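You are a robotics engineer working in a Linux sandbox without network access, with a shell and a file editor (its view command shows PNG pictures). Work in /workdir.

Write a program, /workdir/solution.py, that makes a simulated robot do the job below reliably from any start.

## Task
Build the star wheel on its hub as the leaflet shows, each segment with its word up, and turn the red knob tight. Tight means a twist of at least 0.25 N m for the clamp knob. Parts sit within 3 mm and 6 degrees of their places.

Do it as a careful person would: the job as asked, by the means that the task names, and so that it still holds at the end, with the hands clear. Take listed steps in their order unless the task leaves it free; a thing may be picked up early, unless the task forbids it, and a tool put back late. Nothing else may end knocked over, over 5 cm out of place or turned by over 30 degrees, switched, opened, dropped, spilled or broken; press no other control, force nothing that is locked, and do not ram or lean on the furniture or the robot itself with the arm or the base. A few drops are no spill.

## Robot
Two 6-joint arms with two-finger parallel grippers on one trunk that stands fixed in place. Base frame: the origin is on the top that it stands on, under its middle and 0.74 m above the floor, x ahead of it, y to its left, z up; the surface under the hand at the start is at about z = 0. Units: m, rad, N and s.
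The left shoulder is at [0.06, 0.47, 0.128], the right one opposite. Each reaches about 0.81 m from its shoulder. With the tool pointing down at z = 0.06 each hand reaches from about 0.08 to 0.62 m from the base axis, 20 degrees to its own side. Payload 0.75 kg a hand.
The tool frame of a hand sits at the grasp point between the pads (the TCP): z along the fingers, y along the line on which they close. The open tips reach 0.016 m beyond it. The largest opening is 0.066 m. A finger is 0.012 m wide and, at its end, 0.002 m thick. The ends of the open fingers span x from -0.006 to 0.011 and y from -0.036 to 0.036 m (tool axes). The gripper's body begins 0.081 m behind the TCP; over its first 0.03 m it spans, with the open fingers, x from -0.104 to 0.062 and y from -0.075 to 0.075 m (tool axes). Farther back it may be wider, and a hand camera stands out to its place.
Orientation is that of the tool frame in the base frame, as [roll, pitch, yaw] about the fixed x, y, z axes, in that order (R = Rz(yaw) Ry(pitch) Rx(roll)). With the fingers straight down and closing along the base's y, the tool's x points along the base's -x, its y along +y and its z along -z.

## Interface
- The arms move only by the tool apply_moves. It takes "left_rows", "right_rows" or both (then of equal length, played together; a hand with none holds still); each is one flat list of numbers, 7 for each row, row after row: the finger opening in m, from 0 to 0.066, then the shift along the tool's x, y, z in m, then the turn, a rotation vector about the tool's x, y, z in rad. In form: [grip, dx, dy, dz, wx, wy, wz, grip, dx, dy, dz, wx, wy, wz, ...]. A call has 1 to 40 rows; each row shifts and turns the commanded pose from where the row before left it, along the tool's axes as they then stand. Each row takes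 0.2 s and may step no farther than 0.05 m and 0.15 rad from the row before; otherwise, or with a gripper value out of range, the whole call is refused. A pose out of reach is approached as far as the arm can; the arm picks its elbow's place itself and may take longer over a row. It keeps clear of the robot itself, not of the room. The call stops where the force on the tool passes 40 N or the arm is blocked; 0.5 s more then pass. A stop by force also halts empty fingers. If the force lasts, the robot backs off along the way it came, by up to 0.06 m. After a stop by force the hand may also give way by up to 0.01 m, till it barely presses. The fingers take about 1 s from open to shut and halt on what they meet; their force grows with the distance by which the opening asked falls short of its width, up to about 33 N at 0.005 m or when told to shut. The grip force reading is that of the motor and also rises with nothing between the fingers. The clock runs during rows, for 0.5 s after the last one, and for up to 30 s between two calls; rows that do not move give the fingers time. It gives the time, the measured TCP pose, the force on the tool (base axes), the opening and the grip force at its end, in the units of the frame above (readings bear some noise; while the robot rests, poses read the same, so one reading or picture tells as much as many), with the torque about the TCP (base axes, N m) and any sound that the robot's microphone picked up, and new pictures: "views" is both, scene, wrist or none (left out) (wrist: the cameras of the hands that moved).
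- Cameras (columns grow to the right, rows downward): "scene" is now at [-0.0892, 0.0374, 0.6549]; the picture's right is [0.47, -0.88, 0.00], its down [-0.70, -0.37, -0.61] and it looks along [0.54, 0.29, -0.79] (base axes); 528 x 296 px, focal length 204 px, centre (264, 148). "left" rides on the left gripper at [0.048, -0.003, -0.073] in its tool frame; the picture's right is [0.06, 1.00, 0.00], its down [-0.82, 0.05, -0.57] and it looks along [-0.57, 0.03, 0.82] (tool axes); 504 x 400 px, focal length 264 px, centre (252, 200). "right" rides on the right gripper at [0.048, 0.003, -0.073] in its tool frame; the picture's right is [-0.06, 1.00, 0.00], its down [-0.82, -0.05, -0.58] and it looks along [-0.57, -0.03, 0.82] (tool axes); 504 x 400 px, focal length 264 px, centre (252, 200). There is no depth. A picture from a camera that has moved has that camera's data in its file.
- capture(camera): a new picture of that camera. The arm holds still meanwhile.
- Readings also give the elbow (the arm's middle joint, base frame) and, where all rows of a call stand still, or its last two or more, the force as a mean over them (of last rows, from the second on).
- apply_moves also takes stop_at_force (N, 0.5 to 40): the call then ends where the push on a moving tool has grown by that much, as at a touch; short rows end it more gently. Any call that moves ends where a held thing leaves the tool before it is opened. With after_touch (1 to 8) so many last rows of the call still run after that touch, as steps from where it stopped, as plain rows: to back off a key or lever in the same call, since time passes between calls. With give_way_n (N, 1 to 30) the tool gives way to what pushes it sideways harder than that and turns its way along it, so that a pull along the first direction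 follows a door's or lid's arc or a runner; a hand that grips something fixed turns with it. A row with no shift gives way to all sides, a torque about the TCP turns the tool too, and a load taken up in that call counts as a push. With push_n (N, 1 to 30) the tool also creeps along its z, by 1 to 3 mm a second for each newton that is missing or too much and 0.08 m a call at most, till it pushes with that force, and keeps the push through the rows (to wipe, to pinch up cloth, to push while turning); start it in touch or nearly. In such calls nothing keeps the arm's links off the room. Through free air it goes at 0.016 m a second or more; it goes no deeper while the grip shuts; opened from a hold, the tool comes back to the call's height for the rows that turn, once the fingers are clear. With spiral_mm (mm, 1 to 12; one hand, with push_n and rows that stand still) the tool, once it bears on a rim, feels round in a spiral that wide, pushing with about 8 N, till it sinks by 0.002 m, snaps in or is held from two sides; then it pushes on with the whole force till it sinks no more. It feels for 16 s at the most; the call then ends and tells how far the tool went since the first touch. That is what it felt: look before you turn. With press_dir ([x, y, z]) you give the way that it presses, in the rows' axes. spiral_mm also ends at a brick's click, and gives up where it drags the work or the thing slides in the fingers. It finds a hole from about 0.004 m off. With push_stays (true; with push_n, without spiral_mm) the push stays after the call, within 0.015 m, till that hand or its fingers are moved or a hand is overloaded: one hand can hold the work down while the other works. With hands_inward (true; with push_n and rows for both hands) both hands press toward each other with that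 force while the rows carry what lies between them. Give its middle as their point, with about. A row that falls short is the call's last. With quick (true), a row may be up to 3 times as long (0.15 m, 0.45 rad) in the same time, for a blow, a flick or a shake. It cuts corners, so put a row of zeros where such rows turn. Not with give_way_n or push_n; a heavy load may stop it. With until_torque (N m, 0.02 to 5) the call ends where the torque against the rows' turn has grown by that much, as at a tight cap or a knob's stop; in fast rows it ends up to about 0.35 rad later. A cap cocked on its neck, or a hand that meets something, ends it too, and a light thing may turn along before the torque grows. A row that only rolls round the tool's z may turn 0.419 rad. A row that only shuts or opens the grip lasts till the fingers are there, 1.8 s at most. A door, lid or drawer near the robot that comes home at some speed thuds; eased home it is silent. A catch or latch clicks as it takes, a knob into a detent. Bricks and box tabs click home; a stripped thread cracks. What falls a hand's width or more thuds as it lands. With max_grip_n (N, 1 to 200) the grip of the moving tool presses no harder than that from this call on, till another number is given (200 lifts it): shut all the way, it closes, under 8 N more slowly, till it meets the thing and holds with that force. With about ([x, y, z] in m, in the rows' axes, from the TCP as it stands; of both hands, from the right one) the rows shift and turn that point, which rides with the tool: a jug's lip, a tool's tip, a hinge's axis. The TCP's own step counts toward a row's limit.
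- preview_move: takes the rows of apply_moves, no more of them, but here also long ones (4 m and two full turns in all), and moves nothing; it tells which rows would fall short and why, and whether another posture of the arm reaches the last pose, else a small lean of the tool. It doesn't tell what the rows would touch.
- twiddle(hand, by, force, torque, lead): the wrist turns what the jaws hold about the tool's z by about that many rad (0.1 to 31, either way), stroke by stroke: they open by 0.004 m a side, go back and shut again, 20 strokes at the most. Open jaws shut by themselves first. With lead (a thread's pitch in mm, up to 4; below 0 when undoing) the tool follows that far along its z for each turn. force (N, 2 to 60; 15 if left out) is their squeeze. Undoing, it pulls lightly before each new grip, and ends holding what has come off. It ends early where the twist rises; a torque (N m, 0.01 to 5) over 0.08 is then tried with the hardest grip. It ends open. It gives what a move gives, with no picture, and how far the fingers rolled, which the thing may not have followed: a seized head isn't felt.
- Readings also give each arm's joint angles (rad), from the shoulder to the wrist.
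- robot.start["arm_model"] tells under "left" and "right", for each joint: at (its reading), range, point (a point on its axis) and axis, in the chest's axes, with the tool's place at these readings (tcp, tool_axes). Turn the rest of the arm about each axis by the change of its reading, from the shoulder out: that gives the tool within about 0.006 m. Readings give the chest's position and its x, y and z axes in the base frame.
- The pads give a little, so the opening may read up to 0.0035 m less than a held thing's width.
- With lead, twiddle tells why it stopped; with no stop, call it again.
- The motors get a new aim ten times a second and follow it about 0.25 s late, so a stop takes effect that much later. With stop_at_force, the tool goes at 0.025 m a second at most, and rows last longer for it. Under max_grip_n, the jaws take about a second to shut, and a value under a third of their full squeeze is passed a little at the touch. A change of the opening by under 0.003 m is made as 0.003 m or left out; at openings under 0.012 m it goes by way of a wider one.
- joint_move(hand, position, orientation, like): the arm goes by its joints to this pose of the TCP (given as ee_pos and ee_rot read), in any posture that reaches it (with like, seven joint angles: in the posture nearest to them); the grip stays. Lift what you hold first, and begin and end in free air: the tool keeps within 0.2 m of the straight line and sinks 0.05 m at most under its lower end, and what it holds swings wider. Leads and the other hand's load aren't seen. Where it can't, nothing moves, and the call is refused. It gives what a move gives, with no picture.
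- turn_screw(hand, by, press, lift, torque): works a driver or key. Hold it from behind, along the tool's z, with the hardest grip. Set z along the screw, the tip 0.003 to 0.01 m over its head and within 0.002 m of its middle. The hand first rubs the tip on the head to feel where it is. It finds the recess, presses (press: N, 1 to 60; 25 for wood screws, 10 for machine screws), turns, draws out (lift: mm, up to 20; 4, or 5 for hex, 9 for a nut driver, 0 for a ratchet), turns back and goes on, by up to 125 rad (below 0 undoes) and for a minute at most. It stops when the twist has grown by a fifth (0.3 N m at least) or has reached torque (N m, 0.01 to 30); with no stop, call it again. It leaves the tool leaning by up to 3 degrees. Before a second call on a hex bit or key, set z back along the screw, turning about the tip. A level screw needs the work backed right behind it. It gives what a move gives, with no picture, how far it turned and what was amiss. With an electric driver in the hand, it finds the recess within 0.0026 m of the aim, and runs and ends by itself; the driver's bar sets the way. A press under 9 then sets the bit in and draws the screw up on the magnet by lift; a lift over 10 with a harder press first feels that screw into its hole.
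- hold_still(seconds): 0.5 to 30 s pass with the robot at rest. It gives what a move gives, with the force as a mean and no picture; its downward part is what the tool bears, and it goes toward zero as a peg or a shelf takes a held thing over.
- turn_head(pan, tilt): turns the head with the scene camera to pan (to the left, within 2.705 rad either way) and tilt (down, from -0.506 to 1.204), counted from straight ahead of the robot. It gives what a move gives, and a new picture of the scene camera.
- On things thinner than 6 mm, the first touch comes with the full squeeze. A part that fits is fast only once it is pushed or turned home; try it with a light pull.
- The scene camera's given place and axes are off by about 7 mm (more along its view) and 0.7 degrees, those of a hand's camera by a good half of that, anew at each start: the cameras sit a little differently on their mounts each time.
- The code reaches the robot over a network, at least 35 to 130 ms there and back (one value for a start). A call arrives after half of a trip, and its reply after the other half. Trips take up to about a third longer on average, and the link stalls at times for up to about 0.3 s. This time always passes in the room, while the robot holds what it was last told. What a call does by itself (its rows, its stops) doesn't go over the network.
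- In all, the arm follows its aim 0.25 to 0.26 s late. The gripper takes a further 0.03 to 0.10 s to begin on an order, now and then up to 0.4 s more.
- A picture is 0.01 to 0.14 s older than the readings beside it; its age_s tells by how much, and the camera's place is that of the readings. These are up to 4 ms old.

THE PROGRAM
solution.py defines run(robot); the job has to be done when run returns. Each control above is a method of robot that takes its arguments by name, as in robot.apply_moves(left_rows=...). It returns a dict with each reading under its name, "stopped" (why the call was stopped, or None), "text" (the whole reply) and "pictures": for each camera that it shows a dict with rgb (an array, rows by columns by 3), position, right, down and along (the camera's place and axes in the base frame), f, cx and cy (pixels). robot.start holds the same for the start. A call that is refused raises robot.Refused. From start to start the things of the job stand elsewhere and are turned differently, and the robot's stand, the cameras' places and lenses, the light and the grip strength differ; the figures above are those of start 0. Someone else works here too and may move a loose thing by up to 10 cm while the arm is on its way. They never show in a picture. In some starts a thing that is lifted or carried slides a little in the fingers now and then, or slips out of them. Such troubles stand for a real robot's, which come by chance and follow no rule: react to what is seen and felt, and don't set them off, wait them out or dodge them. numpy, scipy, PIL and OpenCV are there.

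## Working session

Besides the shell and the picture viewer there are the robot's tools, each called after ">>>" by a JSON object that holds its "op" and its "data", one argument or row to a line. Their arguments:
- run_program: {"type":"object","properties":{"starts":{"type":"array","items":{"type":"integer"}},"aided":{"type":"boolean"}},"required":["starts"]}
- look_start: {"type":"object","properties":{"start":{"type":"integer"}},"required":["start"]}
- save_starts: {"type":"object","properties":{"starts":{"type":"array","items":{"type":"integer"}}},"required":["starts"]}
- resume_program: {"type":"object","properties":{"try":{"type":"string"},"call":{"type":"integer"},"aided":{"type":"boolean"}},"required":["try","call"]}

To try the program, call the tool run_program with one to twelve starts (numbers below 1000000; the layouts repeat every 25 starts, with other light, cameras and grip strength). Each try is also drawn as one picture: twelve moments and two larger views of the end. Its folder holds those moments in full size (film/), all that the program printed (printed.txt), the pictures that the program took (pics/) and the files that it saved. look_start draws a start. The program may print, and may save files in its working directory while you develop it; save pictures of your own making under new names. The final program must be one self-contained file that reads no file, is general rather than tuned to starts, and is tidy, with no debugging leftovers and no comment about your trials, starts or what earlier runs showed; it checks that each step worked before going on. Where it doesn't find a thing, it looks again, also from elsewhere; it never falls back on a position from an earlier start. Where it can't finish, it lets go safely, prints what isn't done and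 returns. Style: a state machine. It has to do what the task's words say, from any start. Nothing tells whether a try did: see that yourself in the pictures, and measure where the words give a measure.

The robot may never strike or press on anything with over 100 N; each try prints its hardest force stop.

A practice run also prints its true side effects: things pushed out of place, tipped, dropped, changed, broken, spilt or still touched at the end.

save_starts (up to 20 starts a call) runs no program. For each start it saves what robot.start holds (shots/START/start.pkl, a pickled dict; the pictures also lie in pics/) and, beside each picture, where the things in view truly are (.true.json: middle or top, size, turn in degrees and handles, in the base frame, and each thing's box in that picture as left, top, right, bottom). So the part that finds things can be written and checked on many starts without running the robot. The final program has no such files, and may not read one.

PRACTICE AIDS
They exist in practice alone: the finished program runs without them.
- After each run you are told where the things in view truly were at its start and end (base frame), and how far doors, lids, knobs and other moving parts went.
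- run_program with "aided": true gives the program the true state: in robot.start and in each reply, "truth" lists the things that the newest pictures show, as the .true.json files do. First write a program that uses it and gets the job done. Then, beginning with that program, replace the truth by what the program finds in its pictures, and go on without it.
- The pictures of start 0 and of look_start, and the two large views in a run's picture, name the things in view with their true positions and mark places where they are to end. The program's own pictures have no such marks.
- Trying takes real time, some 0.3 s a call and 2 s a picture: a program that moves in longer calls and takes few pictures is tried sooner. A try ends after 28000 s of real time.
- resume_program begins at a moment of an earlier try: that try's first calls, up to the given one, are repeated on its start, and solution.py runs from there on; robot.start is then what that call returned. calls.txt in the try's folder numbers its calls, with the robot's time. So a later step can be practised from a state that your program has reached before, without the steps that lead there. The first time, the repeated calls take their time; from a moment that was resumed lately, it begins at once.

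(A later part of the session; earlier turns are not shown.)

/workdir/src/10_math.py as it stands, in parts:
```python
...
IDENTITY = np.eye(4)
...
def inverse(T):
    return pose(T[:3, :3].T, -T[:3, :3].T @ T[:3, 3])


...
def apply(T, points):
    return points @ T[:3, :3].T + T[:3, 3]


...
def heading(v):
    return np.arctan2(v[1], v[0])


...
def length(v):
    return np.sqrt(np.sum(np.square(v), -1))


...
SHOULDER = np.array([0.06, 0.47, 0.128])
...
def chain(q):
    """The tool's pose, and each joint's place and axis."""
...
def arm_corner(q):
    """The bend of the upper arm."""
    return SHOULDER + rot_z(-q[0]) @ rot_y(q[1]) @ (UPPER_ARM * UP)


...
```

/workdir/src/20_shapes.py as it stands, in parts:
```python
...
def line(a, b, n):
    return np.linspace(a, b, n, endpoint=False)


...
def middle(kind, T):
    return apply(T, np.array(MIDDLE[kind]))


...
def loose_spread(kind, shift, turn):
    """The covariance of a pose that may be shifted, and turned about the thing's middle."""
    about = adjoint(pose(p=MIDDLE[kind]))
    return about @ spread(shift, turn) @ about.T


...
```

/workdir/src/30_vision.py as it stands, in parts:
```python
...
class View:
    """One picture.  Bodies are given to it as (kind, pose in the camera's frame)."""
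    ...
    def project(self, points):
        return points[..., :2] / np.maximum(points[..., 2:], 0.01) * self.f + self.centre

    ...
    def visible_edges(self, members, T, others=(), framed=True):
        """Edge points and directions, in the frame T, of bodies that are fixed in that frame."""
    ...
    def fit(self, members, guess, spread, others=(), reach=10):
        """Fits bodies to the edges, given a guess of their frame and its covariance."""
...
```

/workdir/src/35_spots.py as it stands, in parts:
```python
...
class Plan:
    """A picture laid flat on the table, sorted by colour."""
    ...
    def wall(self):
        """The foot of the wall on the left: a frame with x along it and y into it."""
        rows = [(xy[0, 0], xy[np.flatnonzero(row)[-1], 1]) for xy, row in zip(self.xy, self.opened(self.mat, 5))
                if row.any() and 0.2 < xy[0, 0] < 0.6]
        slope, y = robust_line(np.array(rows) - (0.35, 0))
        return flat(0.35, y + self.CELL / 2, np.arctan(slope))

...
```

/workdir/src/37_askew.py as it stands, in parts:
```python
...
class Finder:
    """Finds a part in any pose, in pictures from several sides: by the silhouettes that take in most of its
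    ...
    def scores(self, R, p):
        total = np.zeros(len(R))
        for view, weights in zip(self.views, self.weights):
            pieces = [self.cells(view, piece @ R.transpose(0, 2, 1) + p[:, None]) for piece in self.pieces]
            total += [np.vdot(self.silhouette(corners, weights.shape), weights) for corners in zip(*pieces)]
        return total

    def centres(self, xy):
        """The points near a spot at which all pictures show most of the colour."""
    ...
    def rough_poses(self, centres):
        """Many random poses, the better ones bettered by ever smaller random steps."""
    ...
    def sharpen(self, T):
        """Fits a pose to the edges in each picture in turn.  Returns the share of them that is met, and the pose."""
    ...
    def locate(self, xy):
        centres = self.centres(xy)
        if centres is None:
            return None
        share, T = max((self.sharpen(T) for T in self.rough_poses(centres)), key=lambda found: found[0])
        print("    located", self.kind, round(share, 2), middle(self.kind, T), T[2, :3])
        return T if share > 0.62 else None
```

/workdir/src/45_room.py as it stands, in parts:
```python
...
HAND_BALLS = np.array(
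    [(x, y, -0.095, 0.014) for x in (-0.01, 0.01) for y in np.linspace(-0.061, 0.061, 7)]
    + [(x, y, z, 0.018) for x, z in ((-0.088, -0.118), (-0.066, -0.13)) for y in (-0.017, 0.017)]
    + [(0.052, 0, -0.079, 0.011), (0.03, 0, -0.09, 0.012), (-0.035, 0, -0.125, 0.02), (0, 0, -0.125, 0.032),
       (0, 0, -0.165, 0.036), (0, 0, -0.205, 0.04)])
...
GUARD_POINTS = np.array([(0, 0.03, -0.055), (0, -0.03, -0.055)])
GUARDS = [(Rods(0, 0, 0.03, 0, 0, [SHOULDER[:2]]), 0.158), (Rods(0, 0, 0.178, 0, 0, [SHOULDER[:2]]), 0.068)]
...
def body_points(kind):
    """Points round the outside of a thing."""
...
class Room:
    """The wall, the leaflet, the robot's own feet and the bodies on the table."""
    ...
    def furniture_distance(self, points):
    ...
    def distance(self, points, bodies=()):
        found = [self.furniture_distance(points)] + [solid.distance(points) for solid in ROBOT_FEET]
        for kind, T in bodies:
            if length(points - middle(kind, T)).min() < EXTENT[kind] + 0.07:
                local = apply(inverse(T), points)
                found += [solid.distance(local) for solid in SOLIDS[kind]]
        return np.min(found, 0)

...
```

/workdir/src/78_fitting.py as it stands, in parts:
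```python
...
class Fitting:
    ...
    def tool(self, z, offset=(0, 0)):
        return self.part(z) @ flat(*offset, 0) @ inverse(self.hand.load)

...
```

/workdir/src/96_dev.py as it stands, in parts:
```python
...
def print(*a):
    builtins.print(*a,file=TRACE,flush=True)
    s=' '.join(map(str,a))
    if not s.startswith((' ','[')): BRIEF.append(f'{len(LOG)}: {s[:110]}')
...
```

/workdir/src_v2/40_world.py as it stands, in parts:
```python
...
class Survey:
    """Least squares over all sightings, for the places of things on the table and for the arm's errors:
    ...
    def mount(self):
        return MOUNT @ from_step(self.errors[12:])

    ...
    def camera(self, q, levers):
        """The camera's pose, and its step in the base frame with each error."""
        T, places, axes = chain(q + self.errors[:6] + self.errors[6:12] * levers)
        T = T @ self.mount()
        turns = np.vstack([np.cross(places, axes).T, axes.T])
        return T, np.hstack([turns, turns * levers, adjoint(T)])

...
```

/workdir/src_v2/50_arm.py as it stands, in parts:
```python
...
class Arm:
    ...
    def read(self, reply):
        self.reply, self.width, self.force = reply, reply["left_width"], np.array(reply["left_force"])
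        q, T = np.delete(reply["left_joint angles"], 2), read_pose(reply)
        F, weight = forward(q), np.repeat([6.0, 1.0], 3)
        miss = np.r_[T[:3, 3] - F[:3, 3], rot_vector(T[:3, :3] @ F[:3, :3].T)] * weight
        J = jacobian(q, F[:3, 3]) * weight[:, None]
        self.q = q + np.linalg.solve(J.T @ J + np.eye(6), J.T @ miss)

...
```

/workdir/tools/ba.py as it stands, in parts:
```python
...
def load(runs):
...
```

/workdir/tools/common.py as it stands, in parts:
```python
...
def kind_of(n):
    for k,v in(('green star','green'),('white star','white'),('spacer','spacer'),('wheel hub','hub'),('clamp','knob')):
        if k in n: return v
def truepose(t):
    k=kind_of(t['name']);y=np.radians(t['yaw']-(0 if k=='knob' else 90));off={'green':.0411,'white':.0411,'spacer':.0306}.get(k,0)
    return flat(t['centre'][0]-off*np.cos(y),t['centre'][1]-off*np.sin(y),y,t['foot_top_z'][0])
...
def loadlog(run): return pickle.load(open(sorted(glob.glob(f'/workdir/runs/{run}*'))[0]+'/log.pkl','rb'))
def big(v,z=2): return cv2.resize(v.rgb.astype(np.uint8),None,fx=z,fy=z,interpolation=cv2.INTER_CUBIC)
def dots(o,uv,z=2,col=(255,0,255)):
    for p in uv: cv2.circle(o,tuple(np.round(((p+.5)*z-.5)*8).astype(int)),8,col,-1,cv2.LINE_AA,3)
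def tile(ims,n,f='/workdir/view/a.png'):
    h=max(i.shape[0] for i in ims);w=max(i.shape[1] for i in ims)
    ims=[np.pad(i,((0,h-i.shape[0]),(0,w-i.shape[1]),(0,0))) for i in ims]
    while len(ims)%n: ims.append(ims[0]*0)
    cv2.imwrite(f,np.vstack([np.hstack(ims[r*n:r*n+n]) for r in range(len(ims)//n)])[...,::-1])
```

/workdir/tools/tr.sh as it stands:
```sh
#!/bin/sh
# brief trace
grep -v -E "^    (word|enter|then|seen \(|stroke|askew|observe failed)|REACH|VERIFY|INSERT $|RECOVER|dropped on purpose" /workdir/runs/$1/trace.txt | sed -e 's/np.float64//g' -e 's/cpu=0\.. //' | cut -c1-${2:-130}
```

```bash
cd /workdir; cat runs/022_start2/printed.txt | cut -c1-250 | head -30; tools/tr.sh 022_start2 | tail -75
```

```text
42: DROP green [0.321 0.396 0.121]
44: INSERT: dropped on purpose
106: GRASP: the fingers met something on their way down
179: DROP green [0.299 0.417 0.138]
181: INSERT: dropped on purpose
200: REACH: the hand met something
668: Not done: 1 x spacer not on the hub.
668: Not done: 3 x white segment not on the hub.
668: Not done: 1 x knob not on the hub.
668: Not done: the knob isn't tight.
[186] t=239 SEARCH S K S S W W W H g
[188] t=242 INSPECT S K S S W W W H G
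[214] t=278 GRASP green askew [-0.002 -0.008 -1.     0.014] cost 1.98 fetch True w 0.037 slide [ 1. -1. -1. -0. -0.  7.]
[218] t=291 PARK 
    located green 0.94 [0.362  0.3609 0.0328] [ 0.9999 -0.0024  0.0098]
[225] t=316 cpu=4.4 INSPECT S K S S W W W H G*
[241] t=330 GRASP green askew [ 1.    -0.003  0.006 -0.009] cost 0.24 fetch True w 0.037 slide [-1. -0.  1. -6. 16.  1.]
[245] t=341 PARK 
[252] t=344 INSPECT S K S S W W W H G
[264] t=356 GRASP green askew [-0.001  0.003 -1.     0.014] cost 1.72 fetch True w 0.0381 slide [ -1.   0.   0. -13.  -3.  -4.]
[269] t=370 PARK 
[276] t=372 INSPECT S K S S W W W H G
[285] t=386 GRASP green askew None cost 0.00 fetch False w 0.0344 slide [ -0.   0.  -0.  -4. -11.  -2.]
[318] t=422 GRASP spacer askew None cost 0.00 fetch False w 0.0263 slide [ 0.  1.  0.  5. -1.  4.]
DROP spacer [0.398 0.187 0.141]
[330] t=439 SEARCH K S S W W W H s
    located spacer 0.7 [0.395  0.1296 0.0191] [-0.9998 -0.0166 -0.0115]
[332] t=460 cpu=5.8 INSPECT K S S W W W H S*
The spacer is no longer where it was.
[345] t=477 SEARCH K S S W W W H s
    located spacer 0.51 [0.3949 0.1297 0.0187] [-0.9971  0.0126  0.0749]
[348] t=500 cpu=4.5 INSPECT K S S W W W H
[358] t=507 SEARCH K S S W W W H s
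    located spacer 0.27 [ 0.2766 -0.1451  0.0803] [-0.6524  0.6193 -0.4368]
[361] t=525 cpu=3.6 INSPECT K S S W W W H
[371] t=532 SEARCH K S S W W W H s
[373] t=546 cpu=1.8 INSPECT K S S W W W H
[383] t=553 SEARCH K S S W W W H s
    located spacer 0.56 [0.3941 0.1301 0.0186] [-0.998  -0.0032 -0.0626]
[386] t=576 cpu=4.1 INSPECT K S S W W W H
[396] t=582 SEARCH K S S W W W H s
    located spacer 0.34 [ 0.2708 -0.1502  0.0903] [0.4667 0.0448 0.8833]
[399] t=600 cpu=3.9 INSPECT K S S W W W H
[409] t=607 SEARCH K S S W W W H s
[411] t=621 cpu=2.0 INSPECT K S S W W W H
[421] t=628 SEARCH K S S W W W H s
    located spacer 0.59 [ 0.208  -0.1613  0.0966] [-0.2405  0.5947 -0.7671]
[424] t=641 cpu=3.2 INSPECT K S S W W W H
[434] t=650 SEARCH K S S W W W H s
    located spacer 0.87 [0.3948 0.1295 0.0155] [ 1.      0.0012 -0.007 ]
[437] t=673 cpu=4.2 INSPECT K S S W W W H S*
[457] t=690 GRASP spacer askew [ 1.    -0.     0.007 -0.016] cost 0.32 fetch True w 0.0607 slide [    1.    -0.    27. -3139.    -
[463] t=704 PARK 
[477] t=717 GRASP spacer askew None cost 0.00 fetch False w 0.0 slide [0. 0. 0. 0. 0. 0.]
GRASP: lifting was stopped
[485] t=727 SEARCH K S W W W H S s
[487] t=730 INSPECT K S W W W H S S
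[496] t=741 GRASP spacer askew None cost 0.00 fetch False w 0.0266 slide [  0.   2.   0.   3.  -3. -48.]
[539] t=782 GRASP spacer askew None cost 0.00 fetch False w 0.0263 slide [  0.   1.   0.   5.  -5. -19.]
DROP spacer [0.28  0.242 0.172]
[551] t=797 SEARCH K W W W H S s
    located spacer 0.85 [0.2081 0.2347 0.0212] [ 0.6624 -0.7491  0.006 ]
[553] t=820 cpu=3.5 INSPECT K W W W H S S*
[570] t=836 GRASP spacer askew None cost 0.00 fetch False w 0.0266 slide [  0.   1.   1.  -4.  -5. -11.]
INSERT: a move ended early: stopped in row 6 (left hand): the held thing left the tool; the commanded pose is now the measured one
[583] t=849 SEARCH K W W W H S* s
    located spacer 0.29 [0.2335 0.0524 0.022 ] [0.2883 0.0424 0.9566]
[585] t=873 cpu=6.8 INSPECT K W W W H S*
[595] t=881 SEARCH K W W W H S* s
    located spacer 0.88 [0.2343 0.0526 0.0218] [ 0.9408 -0.2112 -0.2651]
[597] t=907 cpu=6.9 INSPECT K W W W H S* S*
[614] t=921 GRASP spacer askew [ 0.944  0.205  0.26  -0.012] cost 0.43 fetch True w 0.0607 slide [ 2. -0.  0. -4. -3.  4.]
[618] t=933 PARK 
[633] t=947 GRASP spacer askew None cost 0.00 fetch False w 0.0263 slide [  0.   2.  -0.  22.   4. -70.]
Not done: 1 x spacer not on the hub.
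Not done: 3 x white segment not on the hub.
Not done: 1 x knob not on the hub.
Not done: the knob isn't tight.
[666] t=983 GIVE_UP 
  note 197 apply_moves ["left hand out of reach, approached as far as the arm can: row 1 (row 1: the arm would meet the robot's bo
  note 199 apply_moves ["left hand out of reach, approached as far as the arm can: row 1 (row 1: the arm would meet the robot's bo
  note 202 apply_moves ['the left upper arm leant on something, up to 11 N']
  note 203 apply_moves ['the left upper arm leant on something, up to 13 N']
  note 479 apply_moves ['stopped in row 5 (left hand): the held thing left the tool; the commanded pose is now the measured one']
  note 577 apply_moves ['stopped in row 6 (left hand): the held thing left the tool; the commanded pose is now the measured one']
```

View /workdir/runs/022_start2/film.png

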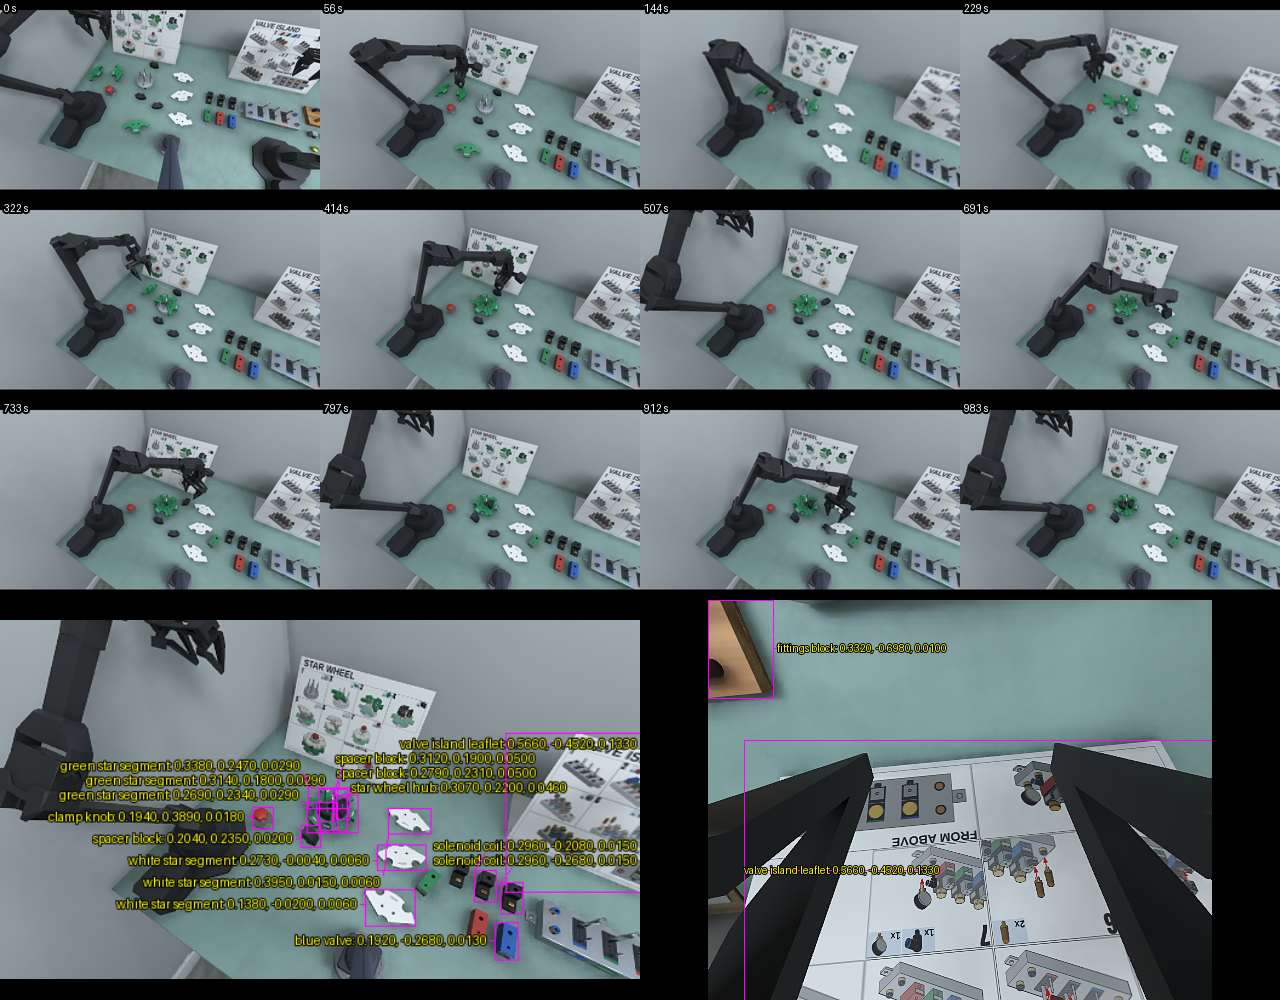

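```bash
cd /workdir; cat > /tmp/a.py <<'E'
exec(open('/workdir/tools/common.py').read())
L=loadlog('022_start2')
last=None
for i,(n,kw,r) in enumerate(L):
    if 300<i<470:
        for t in r.get('truth') or []:
            if 'green valve' in t['name']:
                if last is None or np.abs(np.array(t['centre'])-last).max()>0.002: print(i,n,t['centre'],t['yaw'])
                last=np.array(t['centre']); lasti=i
                seen=i
    if 355<i<436 and n=='apply_moves': print(i,np.round(r['left_ee_pos'],3),np.round(r['left_force']),r['stopped'], [round(t['centre'][1],3) for t in (L[i+1][2].get('truth') or []) if 'green valve' in t['name']])
E
python3 /tmp/a.py | cut -c1-140
```

```text
340 apply_moves [0.192, -0.148, 0.013] -90.0
356 [0.349 0.172 0.11 ] [ 3. -3. -0.] None []
358 [0.348 0.172 0.14 ] [ 1.  0. -2.] None []
359 [0.246 0.468 0.416] [ 0. -0.  2.] None []
361 [ 0.206 -0.115  0.052] [-0. -2.  1.] None [-0.148]
363 apply_moves [0.223, -0.111, 0.013] -110.0
363 [ 0.352 -0.044  0.061] [ 4. -6. -0.] None [-0.111]
365 [ 0.265 -0.062  0.091] [-1.  2. -0.] None [-0.111]
367 [ 0.246 -0.076  0.091] [-2.  6. -1.] None [-0.111]
369 [ 0.357 -0.052  0.065] [-4.  5. -1.] None [-0.111]
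371 [0.244 0.467 0.415] [ 0. -1.  2.] None []
373 [ 0.164 -0.144  0.054] [-1.  7. -1.] None [-0.111]
375 [ 0.149 -0.19   0.098] [-0.  6. -0.] None [-0.111]
377 [ 0.197 -0.144  0.061] [-1.  2. -1.] None [-0.111]
379 [ 0.161 -0.149  0.063] [  1. -10.   1.] None [-0.111]
381 [ 0.12  -0.135  0.085] [ 0. -7.  2.] None [-0.111]
383 [ 0.121 -0.134  0.146] [-1.  6. -2.] None []
384 [0.246 0.467 0.424] [ 2. -1.  1.] None []
386 [0.404 0.146 0.123] [-3.  2. -1.] None []
388 [0.403 0.121 0.13 ] [-3.  4. -2.] None []
390 [0.361 0.055 0.088] [ 4. -5. -0.] None [-0.111]
392 [0.468 0.172 0.092] [ 5. -4.  0.] None []
394 [0.347 0.173 0.11 ] [ 3. -3.  0.] None [-0.111]
396 [0.346 0.173 0.141] [ 0.  0. -2.] None []
397 [0.25  0.468 0.417] [0. 0. 2.] None []
399 [ 0.206 -0.112  0.055] [-1.  7. -2.] None [-0.111]
401 apply_moves [0.238, -0.084, 0.013] -108.0
401 [ 0.352 -0.046  0.061] [ 4. -6.  0.] None [-0.084]
403 [ 0.267 -0.062  0.097] [ 0.  2. -1.] None [-0.084]
405 [ 0.246 -0.076  0.09 ] [1. 1. 1.] None [-0.084]
407 [ 0.357 -0.053  0.062] [ 0. -2. -0.] None [-0.084]
409 [0.248 0.467 0.414] [ 2. -0.  2.] None []
411 [ 0.162 -0.147  0.056] [-1.  4.  0.] None [-0.084]
413 [ 0.115 -0.139  0.075] [ 1. -8.  1.] None [-0.084]
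415 [ 0.197 -0.146  0.069] [-2.  4. -0.] None [-0.084]
417 [ 0.161 -0.146  0.057] [ 2. -6. -0.] None [-0.084]
419 [ 0.12  -0.133  0.083] [  0. -10.   1.] None [-0.084]
421 [ 0.12  -0.132  0.144] [ 0.  6. -1.] None []
422 [0.248 0.468 0.42 ] [ 0. -1.  2.] None []
424 [ 0.298 -0.106  0.059] [-3.  7. -1.] None [-0.084]
426 [ 0.266 -0.116  0.059] [ 4. -8. -0.] None [-0.084]
428 [ 0.239 -0.13   0.068] [-2.  7. -0.] None [-0.084]
430 [ 0.295 -0.107  0.063] [ 3. -7.  1.] None [-0.084]
432 [ 0.262 -0.115  0.064] [ 2. -8. -0.] None [-0.084]
434 [ 0.262 -0.114  0.121] [-2.  6. -1.] None []
435 [0.248 0.465 0.412] [ 1. -1.  1.] None []
```

```bash
cd /workdir; cat > /tmp/a.py <<'E'
exec(open('/workdir/tools/common.py').read())
L=loadlog('022_start2')
S=Survey();S.errors=pickle.load(open('runs/022_start2/state.pkl','rb'))[0]
for i in list(range(98,107))+list(range(190,213)):
    n,kw,r=L[i]
    if n=='capture': continue
    q=np.delete(r['left_joint angles'],2);T,pl,_=chain(q)
    g=[foot.distance(apply(T,GUARD_POINTS)).min()-rad for foot,rad in GUARDS]
    corner=arm_corner(q);pts=apply(T,HAND_BALLS[:,:3])
    ua=(length(pts[:,None]-line(SHOULDER,corner,8))-HAND_BALLS[:,3:]-0.035).min()
    print(i,n[:5],np.round(r['left_ee_pos'],3),q.round(2),np.round(r['left_force']),np.round(g,3),round(ua,3),corner.round(2))
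print(L[197][2]['text'][:400])
E
python3 /tmp/a.py | cut -c1-400; tools/tr.sh 022_start3 | grep -v "None cost 0.00" | tail -50
```

```text
98 apply [0.26  0.349 0.088] [ 1.02 -0.02  2.28 -0.58  1.39 -0.68] [-1.  2.  1.] [0.077 0.145] 0.144 [0.06 0.48 0.43]
101 apply [0.268 0.364 0.057] [ 0.98  0.04  2.35 -0.63  1.26 -0.63] [-0.  0.  2.] [0.062 0.141] 0.137 [0.07 0.46 0.43]
102 apply [0.268 0.364 0.035] [ 0.97  0.1   2.37 -0.65  1.19 -0.58] [ 1. -1.  1.] [0.056 0.141] 0.137 [0.08 0.45 0.43]
104 apply [0.268 0.364 0.032] [ 0.97  0.11  2.37 -0.65  1.18 -0.57] [-1.  0.  1.] [0.056 0.142] 0.138 [0.08 0.44 0.43]
105 apply [0.27  0.363 0.024] [ 0.96  0.14  2.38 -0.66  1.15 -0.55] [ 1. -1.  3.] [0.057 0.144] 0.141 [0.08 0.44 0.43]
106 hold_ [0.27  0.363 0.024] [ 0.96  0.14  2.38 -0.66  1.15 -0.55] [ 0. -0.  1.] [0.057 0.144] 0.141 [0.08 0.44 0.43]
190 apply [0.301 0.326 0.107] [ 0.54 -0.15  2.16 -0.    1.16 -0.04] [-0. -0.  1.] [0.153 0.214] 0.191 [0.02 0.49 0.42]
193 apply [0.28  0.428 0.071] [-0.13 -0.55  2.73  0.6   0.66  2.  ] [ 2. -0. -0.] [0.05 0.12] 0.049 [-0.1   0.45  0.38]
196 apply [0.263 0.352 0.052] [ 0.46 -0.49  2.76  0.22  0.39  2.84] [1. 1. 2.] [0.063 0.141] 0.049 [-0.07  0.53  0.39]
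197 apply [0.264 0.352 0.051] [ 0.46 -0.49  2.76  0.22  0.38  2.84] [-1.  0.  2.] [0.062 0.141] 0.049 [-0.07  0.53  0.39]
199 apply [0.263 0.352 0.051] [ 0.46 -0.49  2.76  0.22  0.38  2.84] [ 1. -0.  2.] [0.062 0.141] 0.049 [-0.07  0.53  0.39]
200 hold_ [0.263 0.352 0.051] [ 0.46 -0.49  2.76  0.22  0.38  2.84] [0. 0. 1.] [0.062 0.141] 0.049 [-0.07  0.53  0.39]
201 apply [0.264 0.351 0.049] [ 0.47 -0.48  2.76  0.21  0.37  2.84] [-1. -0.  0.] [0.062 0.142] 0.05 [-0.06  0.53  0.39]
202 apply [0.266 0.352 0.069] [ 0.46 -0.54  2.72  0.15  0.47  2.9 ] [ 1. -1. -4.] [0.071 0.144] 0.051 [-0.08  0.54  0.39]
203 apply [0.266 0.351 0.069] [ 0.46 -0.54  2.72  0.17  0.48  2.88] [-0. -2. -0.] [0.071 0.144] 0.051 [-0.08  0.54  0.39]
204 apply [0.298 0.413 0.079] [-0.15 -0.52  2.75  0.93  0.61 -1.45] [ 1. -2.  1.] [0.065 0.134] 0.099 [-0.09  0.45  0.39]
207 apply [0.309 0.408 0.087] [ 0.01 -0.46  2.61  0.52  0.64 -0.95] [-1.  1. -1.] [0.087 0.153] 0.135 [-0.07  0.47  0.4 ]
210 apply [0.272 0.348 0.062] [ 0.45 -0.49  2.73  0.22  0.41 -0.32] [ 1. -0. -0.] [0.073 0.149] 0.106 [-0.07  0.53  0.39]
211 apply [0.269 0.348 0.034] [ 0.46 -0.38  2.77  0.3   0.27 -0.4 ] [0. 0. 1.] [0.064 0.148] 0.093 [-0.04  0.52  0.41]
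clock: 254.5
left_ee_pos: [0.2635, 0.3524, 0.0513]
left_ee_rot: [3.114, -0.497, -0.569]
left_force: [-0.6, 0.2, 2.4]
left_ft_torque: [0.02, 0.07, 0.01]
left_width: 0.05
left_grip_force: 0.0
left_joint angles: [0.456, -0.489, 0.0, 2.765, 0.22, 0.382, 2.836]
left_elbow: [-0.0189, 0.5089, 0.4209]
left hand out of reach, approached as far as the arm can: row 1 (row 1: the arm would meet the robot's bo
DROP green [0.42  0.197 0.141]
[68] t=131 SEARCH S G G W S K S W W H g
    located green 0.96 [0.4746 0.2033 0.0186] [-0.3508 -0.0631 -0.9343]
[70] t=155 cpu=6.4 INSPECT S G G W S K S W W H G*
[90] t=174 GRASP green askew [-0.355 -0.061 -0.933  0.041] cost 2.39 fetch True w 0.017 slide [-2.  0.  1. 14. -7. 22.]
[94] t=190 PARK 
[101] t=193 INSPECT S G G W S K S W W H G
DROP green [0.42  0.147 0.133]
[163] t=272 SEARCH S G W S K S W W H g
[165] t=275 INSPECT S G W S K S W W H G
[178] t=292 GRASP green askew [-0.004  0.004 -1.     0.014] cost 1.67 fetch True w 0.0384 slide [-0. -0. -2. -1. -1.  2.]
[183] t=309 PARK 
[191] t=315 INSPECT S G W S K S W W H G
[239] t=368 GRASP green askew None cost 0.30 fetch False w 0.035 slide [ 2.  0.  3. -5. -1. -3.]
DROP green [0.401 0.227 0.163]
[250] t=384 SEARCH S W S K S W W H g
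[252] t=386 INSPECT S W S K S W W H G
[266] t=400 GRASP green askew [-0.006  0.003 -1.     0.014] cost 2.06 fetch True w 0.0378 slide [-3. -0.  1.  6. 27.  4.]
[270] t=413 PARK 
[277] t=416 INSPECT S W S K S W W H G
[288] t=432 GRASP green askew [-0.004 -0.004 -1.     0.014] cost 1.67 fetch True w 0.0384 slide [ -1.   2.   5. -20.   2. -29.]
[295] t=447 PARK 
[302] t=453 INSPECT S W S K S W W H G
DROP spacer [0.371 0.154 0.163]
[367] t=541 SEARCH S W K S W W H s
[369] t=544 INSPECT S W K S W W H S
DROP spacer [0.355 0.172 0.188]
[429] t=612 SEARCH S W K W W H s
[431] t=615 INSPECT S W K W W H S
DROP spacer [0.407 0.281 0.111]
[494] t=693 SEARCH W K W W H s
[496] t=696 INSPECT W K W W H S
DROP white [0.373 0.12  0.168]
[562] t=768 SEARCH K W W H w
[564] t=772 INSPECT K W W H W
INSERT: no free way to a place
[657] t=874 GRASP white askew None cost 0.35 fetch False w 0.0471 slide [ 0. -0. -0.  0.  0.  0.]
GRASP: a place is out of reach
INSERT: no free way to a place
DROP knob [0.522 0.223 0.114]
[714] t=960 SEARCH H k
[716] t=964 INSPECT H K
    knob True ((0.0821091882910761), (0.0))
[756] t=1217 cpu=2.4 SCREW 
    twists [ 0.24 -0.01  0.36  0.38  0.4   0.44]
[861] t=1248 TIGHTEN 
    knob True ((0.07512627728144011), (0.3333333333333333))
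The star wheel is built and its knob is tight.
[895] t=1256 cpu=1.5 FINISH 
  note 423 apply_moves ['heard: thud']
```

```bash
cd /workdir; cat > /tmp/a.py <<'E'
exec(open('/workdir/tools/common.py').read())
import glob
for run in sorted(glob.glob('runs/02[0-2]_*')):
    L=pickle.load(open(run+'/log.pkl','rb'))
    pics=[r['pictures']['scene'] for n,kw,r in L if n=='capture' and 'scene' in r['pictures']]
    R=Room();R.doubt=0;R.wall=Plan(View(pics[1]),0).wall()
    d=[]
    for i,(n,kw,r) in enumerate(L):
        q=np.delete(r['left_joint angles'],2);T,pl,_=chain(q)
        d.append((R.furniture_distance(np.array([arm_corner(q),pl[2]])).round(3).tolist(),i,'leant' in r.get('text','')))
    print(run[5:],R.wall[1,3].round(3),round(heading(R.wall[:,0]),3),min(d),[x for x in d if x[2]][:3])
E
python3 /tmp/a.py | cut -c1-200
```

```text
Traceback (most recent call last):
  File "/tmp/a.py", line 9, in <module>
    q=np.delete(r['left_joint angles'],2);T,pl,_=chain(q)
                ~^^^^^^^^^^^^^^^^^^^^^
KeyError: 'left_joint angles'
```

```bash
cd /workdir; sed -i "s/        q=np.delete/        if 'left_joint angles' not in r: continue\n        q=np.delete/" /tmp/a.py; python3 /tmp/a.py | cut -c1-200
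```

```text
020_start1 0.588 -0.006 ([0.031, 0.066], 106, True) [([0.031, 0.067], 69, True), ([0.031, 0.067], 104, True), ([0.031, 0.067], 105, True)]
020_start2 0.59 -0.005 ([0.058, 0.086], 405, False) []
020_start3 0.611 0.002 ([0.093, 0.128], 13, False) []
020_start5 0.584 -0.01 ([0.068, 0.117], 260, False) []
020_start6 0.594 -0.006 ([0.082, 0.115], 140, False) []
020_start7 0.592 -0.012 ([0.072, 0.098], 134, False) []
021_start1 0.587 0.001 ([0.061, 0.094], 271, False) []
021_start10 0.597 -0.006 ([0.061, 0.116], 220, False) []
021_start11 0.599 -0.009 ([0.06, 0.115], 245, False) []
021_start12 0.604 0.015 ([0.084, 0.117], 504, False) []
021_start13 0.64 0.002 ([0.07, 0.119], 84, False) []
021_start14 0.603 0.004 ([0.079, 0.115], 584, False) []
021_start15 0.594 -0.007 ([0.098, 0.137], 610, False) []
021_start8 0.596 0.01 ([0.049, 0.089], 114, False) []
022_start2 0.59 -0.005 ([0.053, 0.076], 202, True) [([0.053, 0.076], 202, True), ([0.054, 0.076], 203, True)]
022_start3 0.612 -0.001 ([0.09, 0.141], 410, False) []
```

```bash
cd /workdir; cat > tools/finds.py <<'E'
import sys
exec(open('/workdir/tools/common.py').read())
def cases(runs):
    for run in runs:
        d=sorted(glob.glob(f'/workdir/runs/{run}*'))[0]
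        L=pickle.load(open(d+'/log.pkl','rb'))
        for k,(kind,vs,bodies,xy,T) in enumerate(pickle.load(open(d+'/finds.pkl','rb'))):
            views=[]
            for i,cam,free in vs:
                v=View(L[i][2]['pictures']['left']);v.camera,v.free=cam,free;views.append(v)
            tr=[t for i,_,_ in vs for t in L[i][2].get('truth') or [] if kind_of(t['name'])==kind and length(np.array(t['centre'][:2])-xy)<0.07]
            yield run,k,kind,views,bodies,xy,T,(tr[0]['centre'],tr[0]['tilt']) if tr else None
def overlay(F,T,z=2,r=70):
    ims=[]
    for v in F.views:
        o=big(v,z);Tc=inverse(v.camera)@T
        p,_=v.visible_edges([(F.kind,IDENTITY)],Tc,[(k,inverse(v.camera)@B) for k,B in F.bodies])
        if len(p): dots(o,v.project(apply(Tc,p)),z)
        c=np.clip((v.project(middle(F.kind,Tc))*z).astype(int),r*z,np.array(o.shape[1::-1])-r*z)
        ims.append(o[c[1]-r*z:c[1]+r*z,c[0]-r*z:c[0]+r*z])
    return ims
if __name__=='__main__':
    ims=[]
    for run,k,kind,views,bodies,xy,T,tr in cases([a.split(':')[0] for a in sys.argv[1:]]):
        want=[a for a in sys.argv[1:] if a.startswith(run)][0]
        if ':' in want and str(k) not in want.split(':')[1].split(','): continue
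        t=time.process_time();print(run,k,kind,xy.round(3),tr,end=' ')
        F=Finder(kind,views,bodies);T=F.locate(xy);print('      cpu',round(time.process_time()-t,1))
        if T is not None: ims+=overlay(F,T)
    if ims: tile(ims,4)
E
python3 tools/finds.py 022_start2 022_start3 | paste - - | cut -c1-200
```

```text
022_start2 0 green [0.361 0.36 ] ([0.358, 0.361, 0.033], 90)     located green 0.94 [0.362  0.3609 0.0328] [ 0.9999 -0.0024  0.0098]	      cpu 3.3
022_start2 1 spacer [0.396 0.128] ([0.392, 0.13, 0.016], 90)     located spacer 0.7 [0.395  0.1296 0.0191] [-0.9998 -0.0166 -0.0115]	      cpu 2.7
022_start2 2 spacer [0.396 0.128] ([0.392, 0.13, 0.016], 90)     located spacer 0.51 [0.3949 0.1297 0.0187] [-0.9971  0.0126  0.0749]	      cpu 2.7
022_start2 3 spacer [ 0.303 -0.142] None     located spacer 0.27 [ 0.2766 -0.1451  0.0803] [-0.6524  0.6193 -0.4368]	      cpu 2.6
022_start2 4 spacer [ 0.186 -0.25 ] None       cpu 0.1	022_start2 5 spacer [0.396 0.128] ([0.392, 0.13, 0.016], 90)     located spacer 0.56 [0.3941 0.1301 0.0186] [-0.998  -0.0032 -0.0626]
      cpu 2.7	022_start2 6 spacer [ 0.303 -0.142] None     located spacer 0.34 [ 0.2708 -0.1502  0.0903] [0.4667 0.0448 0.8833]
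      cpu 2.5	022_start2 7 spacer [ 0.186 -0.25 ] None       cpu 0.1
022_start2 8 spacer [ 0.303 -0.211] None     located spacer 0.59 [ 0.208  -0.1613  0.0966] [-0.2405  0.5947 -0.7671]	      cpu 0.9
022_start2 9 spacer [0.396 0.128] ([0.392, 0.13, 0.016], 90)     located spacer 0.87 [0.3948 0.1295 0.0155] [ 1.      0.0012 -0.007 ]	      cpu 2.1
022_start2 10 spacer [0.207 0.233] ([0.204, 0.235, 0.02], 90)     located spacer 0.85 [0.2081 0.2347 0.0212] [ 0.6624 -0.7491  0.006 ]	      cpu 2.5
022_start2 11 spacer [0.237 0.068] ([0.231, 0.052, 0.021], 75)     located spacer 0.29 [0.2335 0.0524 0.022 ] [0.2883 0.0424 0.9566]	      cpu 2.4
022_start2 12 spacer [0.275 0.109] None     located spacer 0.88 [0.2343 0.0526 0.0218] [ 0.9408 -0.2112 -0.2651]	      cpu 2.5
022_start3 0 white [0.33  0.164] None     located white 0.32 [0.4149 0.1563 0.1142] [ 0.1997  0.7765 -0.5977]	      cpu 3.4
022_start3 1 green [0.45  0.221] ([0.472, 0.2, 0.018], 159)     located green 0.96 [0.4746 0.2033 0.0186] [-0.3508 -0.0631 -0.9343]	      cpu 3.8
```

```bash
cd /workdir; cat > /tmp/a.py <<'E'
exec(open('/workdir/tools/finds.py').read().split('if __name__')[0])
C=list(cases(['022_start2']))
ims=[]
for k,g in ((1,9),(2,9),(5,9),(11,12)):
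    run,_,kind,views,bodies,xy,T,tr=C[k];G=C[g][6]
    F=Finder(kind,views,bodies)
    sc=lambda T:F.scores(T[None,:3,:3],middle(kind,T)[None])[0].round()
    P=F.rough_poses(F.centres(xy))
    s,G2=F.sharpen(G)
    print(k,'true',sc(G),round(s,2),sc(G2),[(sc(T),T[2,:3].round(1).tolist()) for T in P][:10:2])
    if k in(2,11):
        ims+=overlay(F,G2)
        for v,w in zip(F.views,F.weights):
            o=cv2.resize(((w+1)*127).astype(np.uint8),None,fx=6,fy=6,interpolation=0);c=np.clip((v.project(middle(kind,inverse(v.camera)@G))*2).astype(int),140,np.array(o.shape[::-1])-140)
            ims.append(np.dstack([o[c[1]-140:c[1]+140,c[0]-140:c[0]+140]]*3))
tile(ims,4)
E
python3 /tmp/a.py | sed 's/np.float..//g' | cut -c1-250
```

```text
1 true 576.0 0.83 627.0 [((673.0), [-1.0, -0.2, -0.1]), ((668.0), [-1.0, -0.1, -0.0]), ((673.0), [-1.0, -0.2, -0.1]), ((670.0), [-1.0, 0.1, 0.1]), ((662.0), [-1.0, -0.2, -0.1])]
2 true 1299.0 0.83 1331.0 [((1382.0), [-1.0, -0.1, -0.3]), ((1378.0), [-0.9, 0.1, 0.4]), ((1372.0), [-0.7, -0.0, 0.7]), ((1365.0), [-0.8, 0.0, 0.6]), ((1369.0), [-0.8, 0.1, -0.6])]
5 true 1314.0 0.9 1349.0 [((1397.0), [-1.0, -0.0, -0.3]), ((1388.0), [-1.0, 0.0, 0.2]), ((1385.0), [-1.0, -0.1, -0.2]), ((1372.0), [-0.9, -0.1, -0.3]), ((1373.0), [-1.0, 0.1, -0.2])]
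11 true 353.0 0.81 365.0 [((453.0), [0.1, -0.0, 1.0]), ((440.0), [0.2, 0.1, -1.0]), ((438.0), [0.3, -0.0, 1.0]), ((441.0), [0.2, 0.2, -1.0]), ((439.0), [0.3, 0.0, 1.0])]
```

View /workdir/view/a.png

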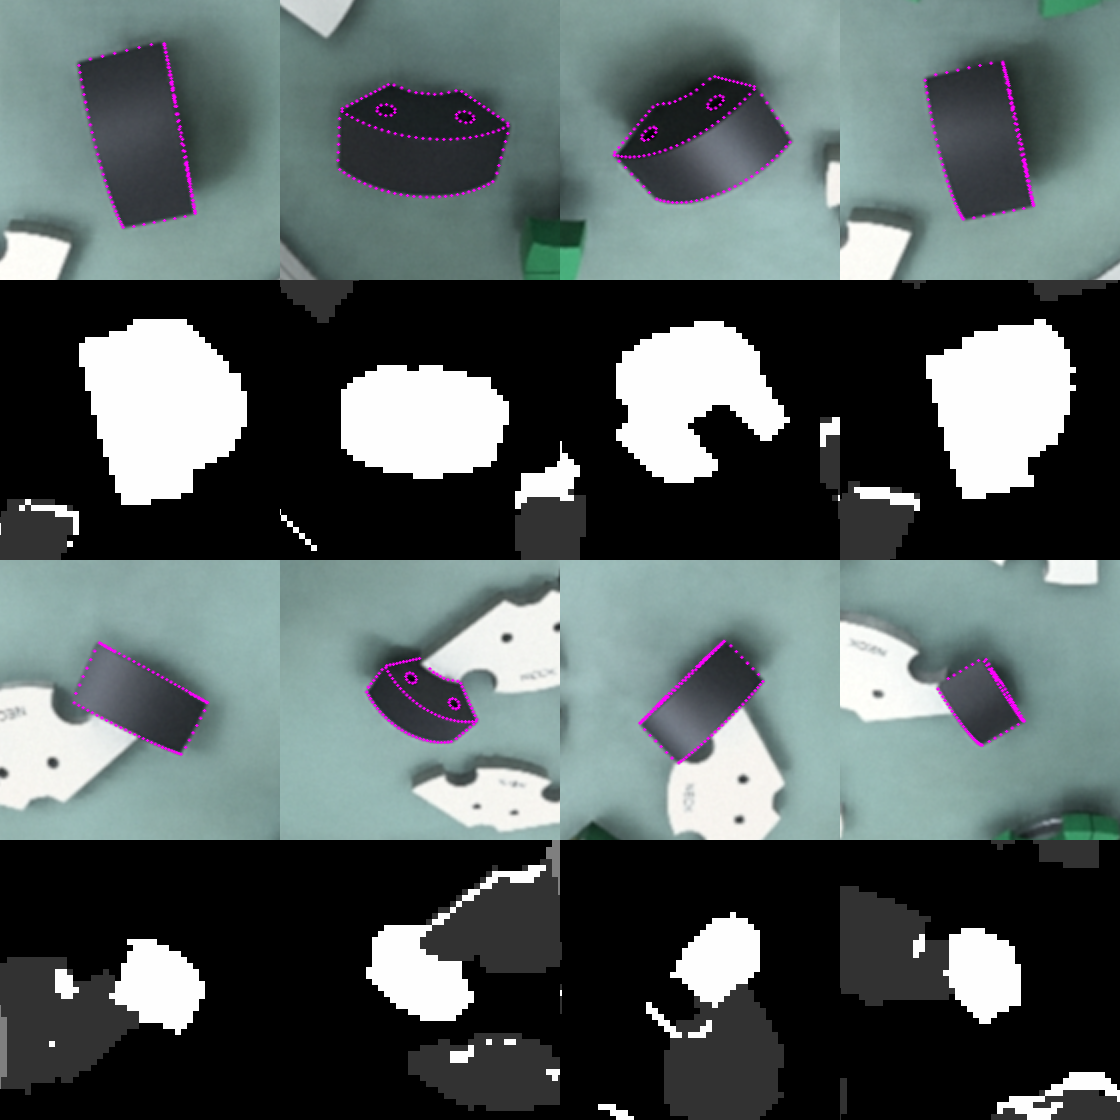

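```bash
cd /workdir; cat > /tmp/a.py <<'E'
exec(open('/workdir/tools/common.py').read())
ims=[]
for run in ['020_start1','020_start3','020_start5','021_start10','021_start13','021_start15','021_start8','022_start2']:
    L=loadlog(run);S=Survey();S.errors=pickle.load(open(f'runs/{run}/state.pkl','rb'))[0]
    inn=[];out=[]
    for n,kw,r in L[:300]:
        if n=='capture' and 'left' in r['pictures'] and r.get('truth'):
            v=View(r['pictures']['left']);q=np.delete(last['left_joint angles'],2);v.camera=S.tool(q)@S.mount()
            for t in r['truth']:
                if kind_of(t['name'])=='spacer' and t['centre'][2]<0.02 and length(np.array(t['centre'])-v.camera[:3,3])<0.22 and len(inn)<6:
                    T=inverse(v.camera)@truepose(t);c=v.project(middle('spacer',T))
                    if not(80<c[0]<420 and 60<c[1]<170): continue
                    f=v.fit([('spacer',IDENTITY)],T,loose_spread('spacer',(0.006,0.006,0.001),(0.01,0.01,0.05)),reach=16)
                    if f.share<0.8: continue
                    m=np.zeros(v.free.shape,np.uint8);cv2.fillConvexPoly(m,cv2.convexHull(v.project(apply(f.T,body_points('spacer'))).astype(np.int32)),1)
                    mat=Plan(v,0).mat_colour;rgb=cv2.blur(v.rgb,(3,3))
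                    R,G,B=cv2.split(np.log((rgb+8)/(mat+8)));li,gr=(R+G+B)/3,G-(R+B)/2
                    a=cv2.erode(m,np.ones((9,9)))>0;b=(cv2.dilate(m,np.ones((31,31)))>0)&(cv2.dilate(m,np.ones((5,5)))==0)&(li<-0.4)
                    inn.append(np.c_[li[a],gr[a],(R-G)[a]]);out.append(np.c_[li[b],gr[b],(R-G)[b]])
        if 'left_joint angles' in r: last=r
    if inn:
        inn,out=np.vstack(inn),np.vstack(out)
        p=lambda x:np.percentile(x,[3,50,97],axis=0).T.round(2).tolist()
        print(run,mat.round(),'in',p(inn),'shadow',p(out))
E
python3 /tmp/a.py | cut -c1-250
```

```text
020_start3 [106. 143. 129.] in [[-1.9, -0.6, -0.1], [-0.32, -0.21, -0.09], [0.1, 0.29, 0.4]] shadow [[-0.85, -0.55, -0.41], [-0.18, -0.02, 0.01], [-0.01, 0.03, 0.23]]
020_start5 [54. 63. 62.] in [[-1.57, -0.57, 0.46], [-0.29, -0.13, 0.0], [0.0, 0.17, 0.37]] shadow [[-0.75, -0.49, -0.41], [-0.15, -0.1, -0.08], [0.11, 0.12, 0.17]]
021_start10 [155. 173. 152.] in [[-1.95, -0.78, -0.71], [-0.12, -0.11, -0.02], [0.03, 0.14, 0.15]] shadow [[-0.56, -0.42, -0.4], [-0.02, 0.01, 0.02], [-0.02, -0.01, 0.03]]
021_start13 [64. 64. 62.] in [[-1.65, -0.65, -0.22], [-0.16, -0.11, 0.02], [-0.03, 0.11, 0.2]] shadow [[-1.01, -0.59, -0.41], [-0.05, 0.02, 0.04], [-0.04, -0.01, 0.07]]
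021_start15 [ 95. 137. 121.] in [[-1.76, -0.62, -0.01], [-0.25, -0.14, -0.07], [0.07, 0.14, 0.3]] shadow [[-1.04, -0.62, -0.41], [-0.12, -0.02, 0.01], [-0.01, 0.02, 0.17]]
021_start8 [61. 71. 72.] in [[-1.79, -0.65, 0.67], [-0.13, -0.11, 0.02], [-0.04, 0.12, 0.15]] shadow [[-0.61, -0.46, -0.4], [-0.03, 0.0, 0.02], [-0.01, 0.0, 0.03]]
022_start2 [ 78. 115. 100.] in [[-1.8, -0.53, -0.16], [-0.26, -0.14, -0.03], [0.03, 0.17, 0.3]] shadow [[-0.8, -0.54, -0.41], [-0.02, 0.0, 0.02], [-0.02, -0.01, 0.02]]
```

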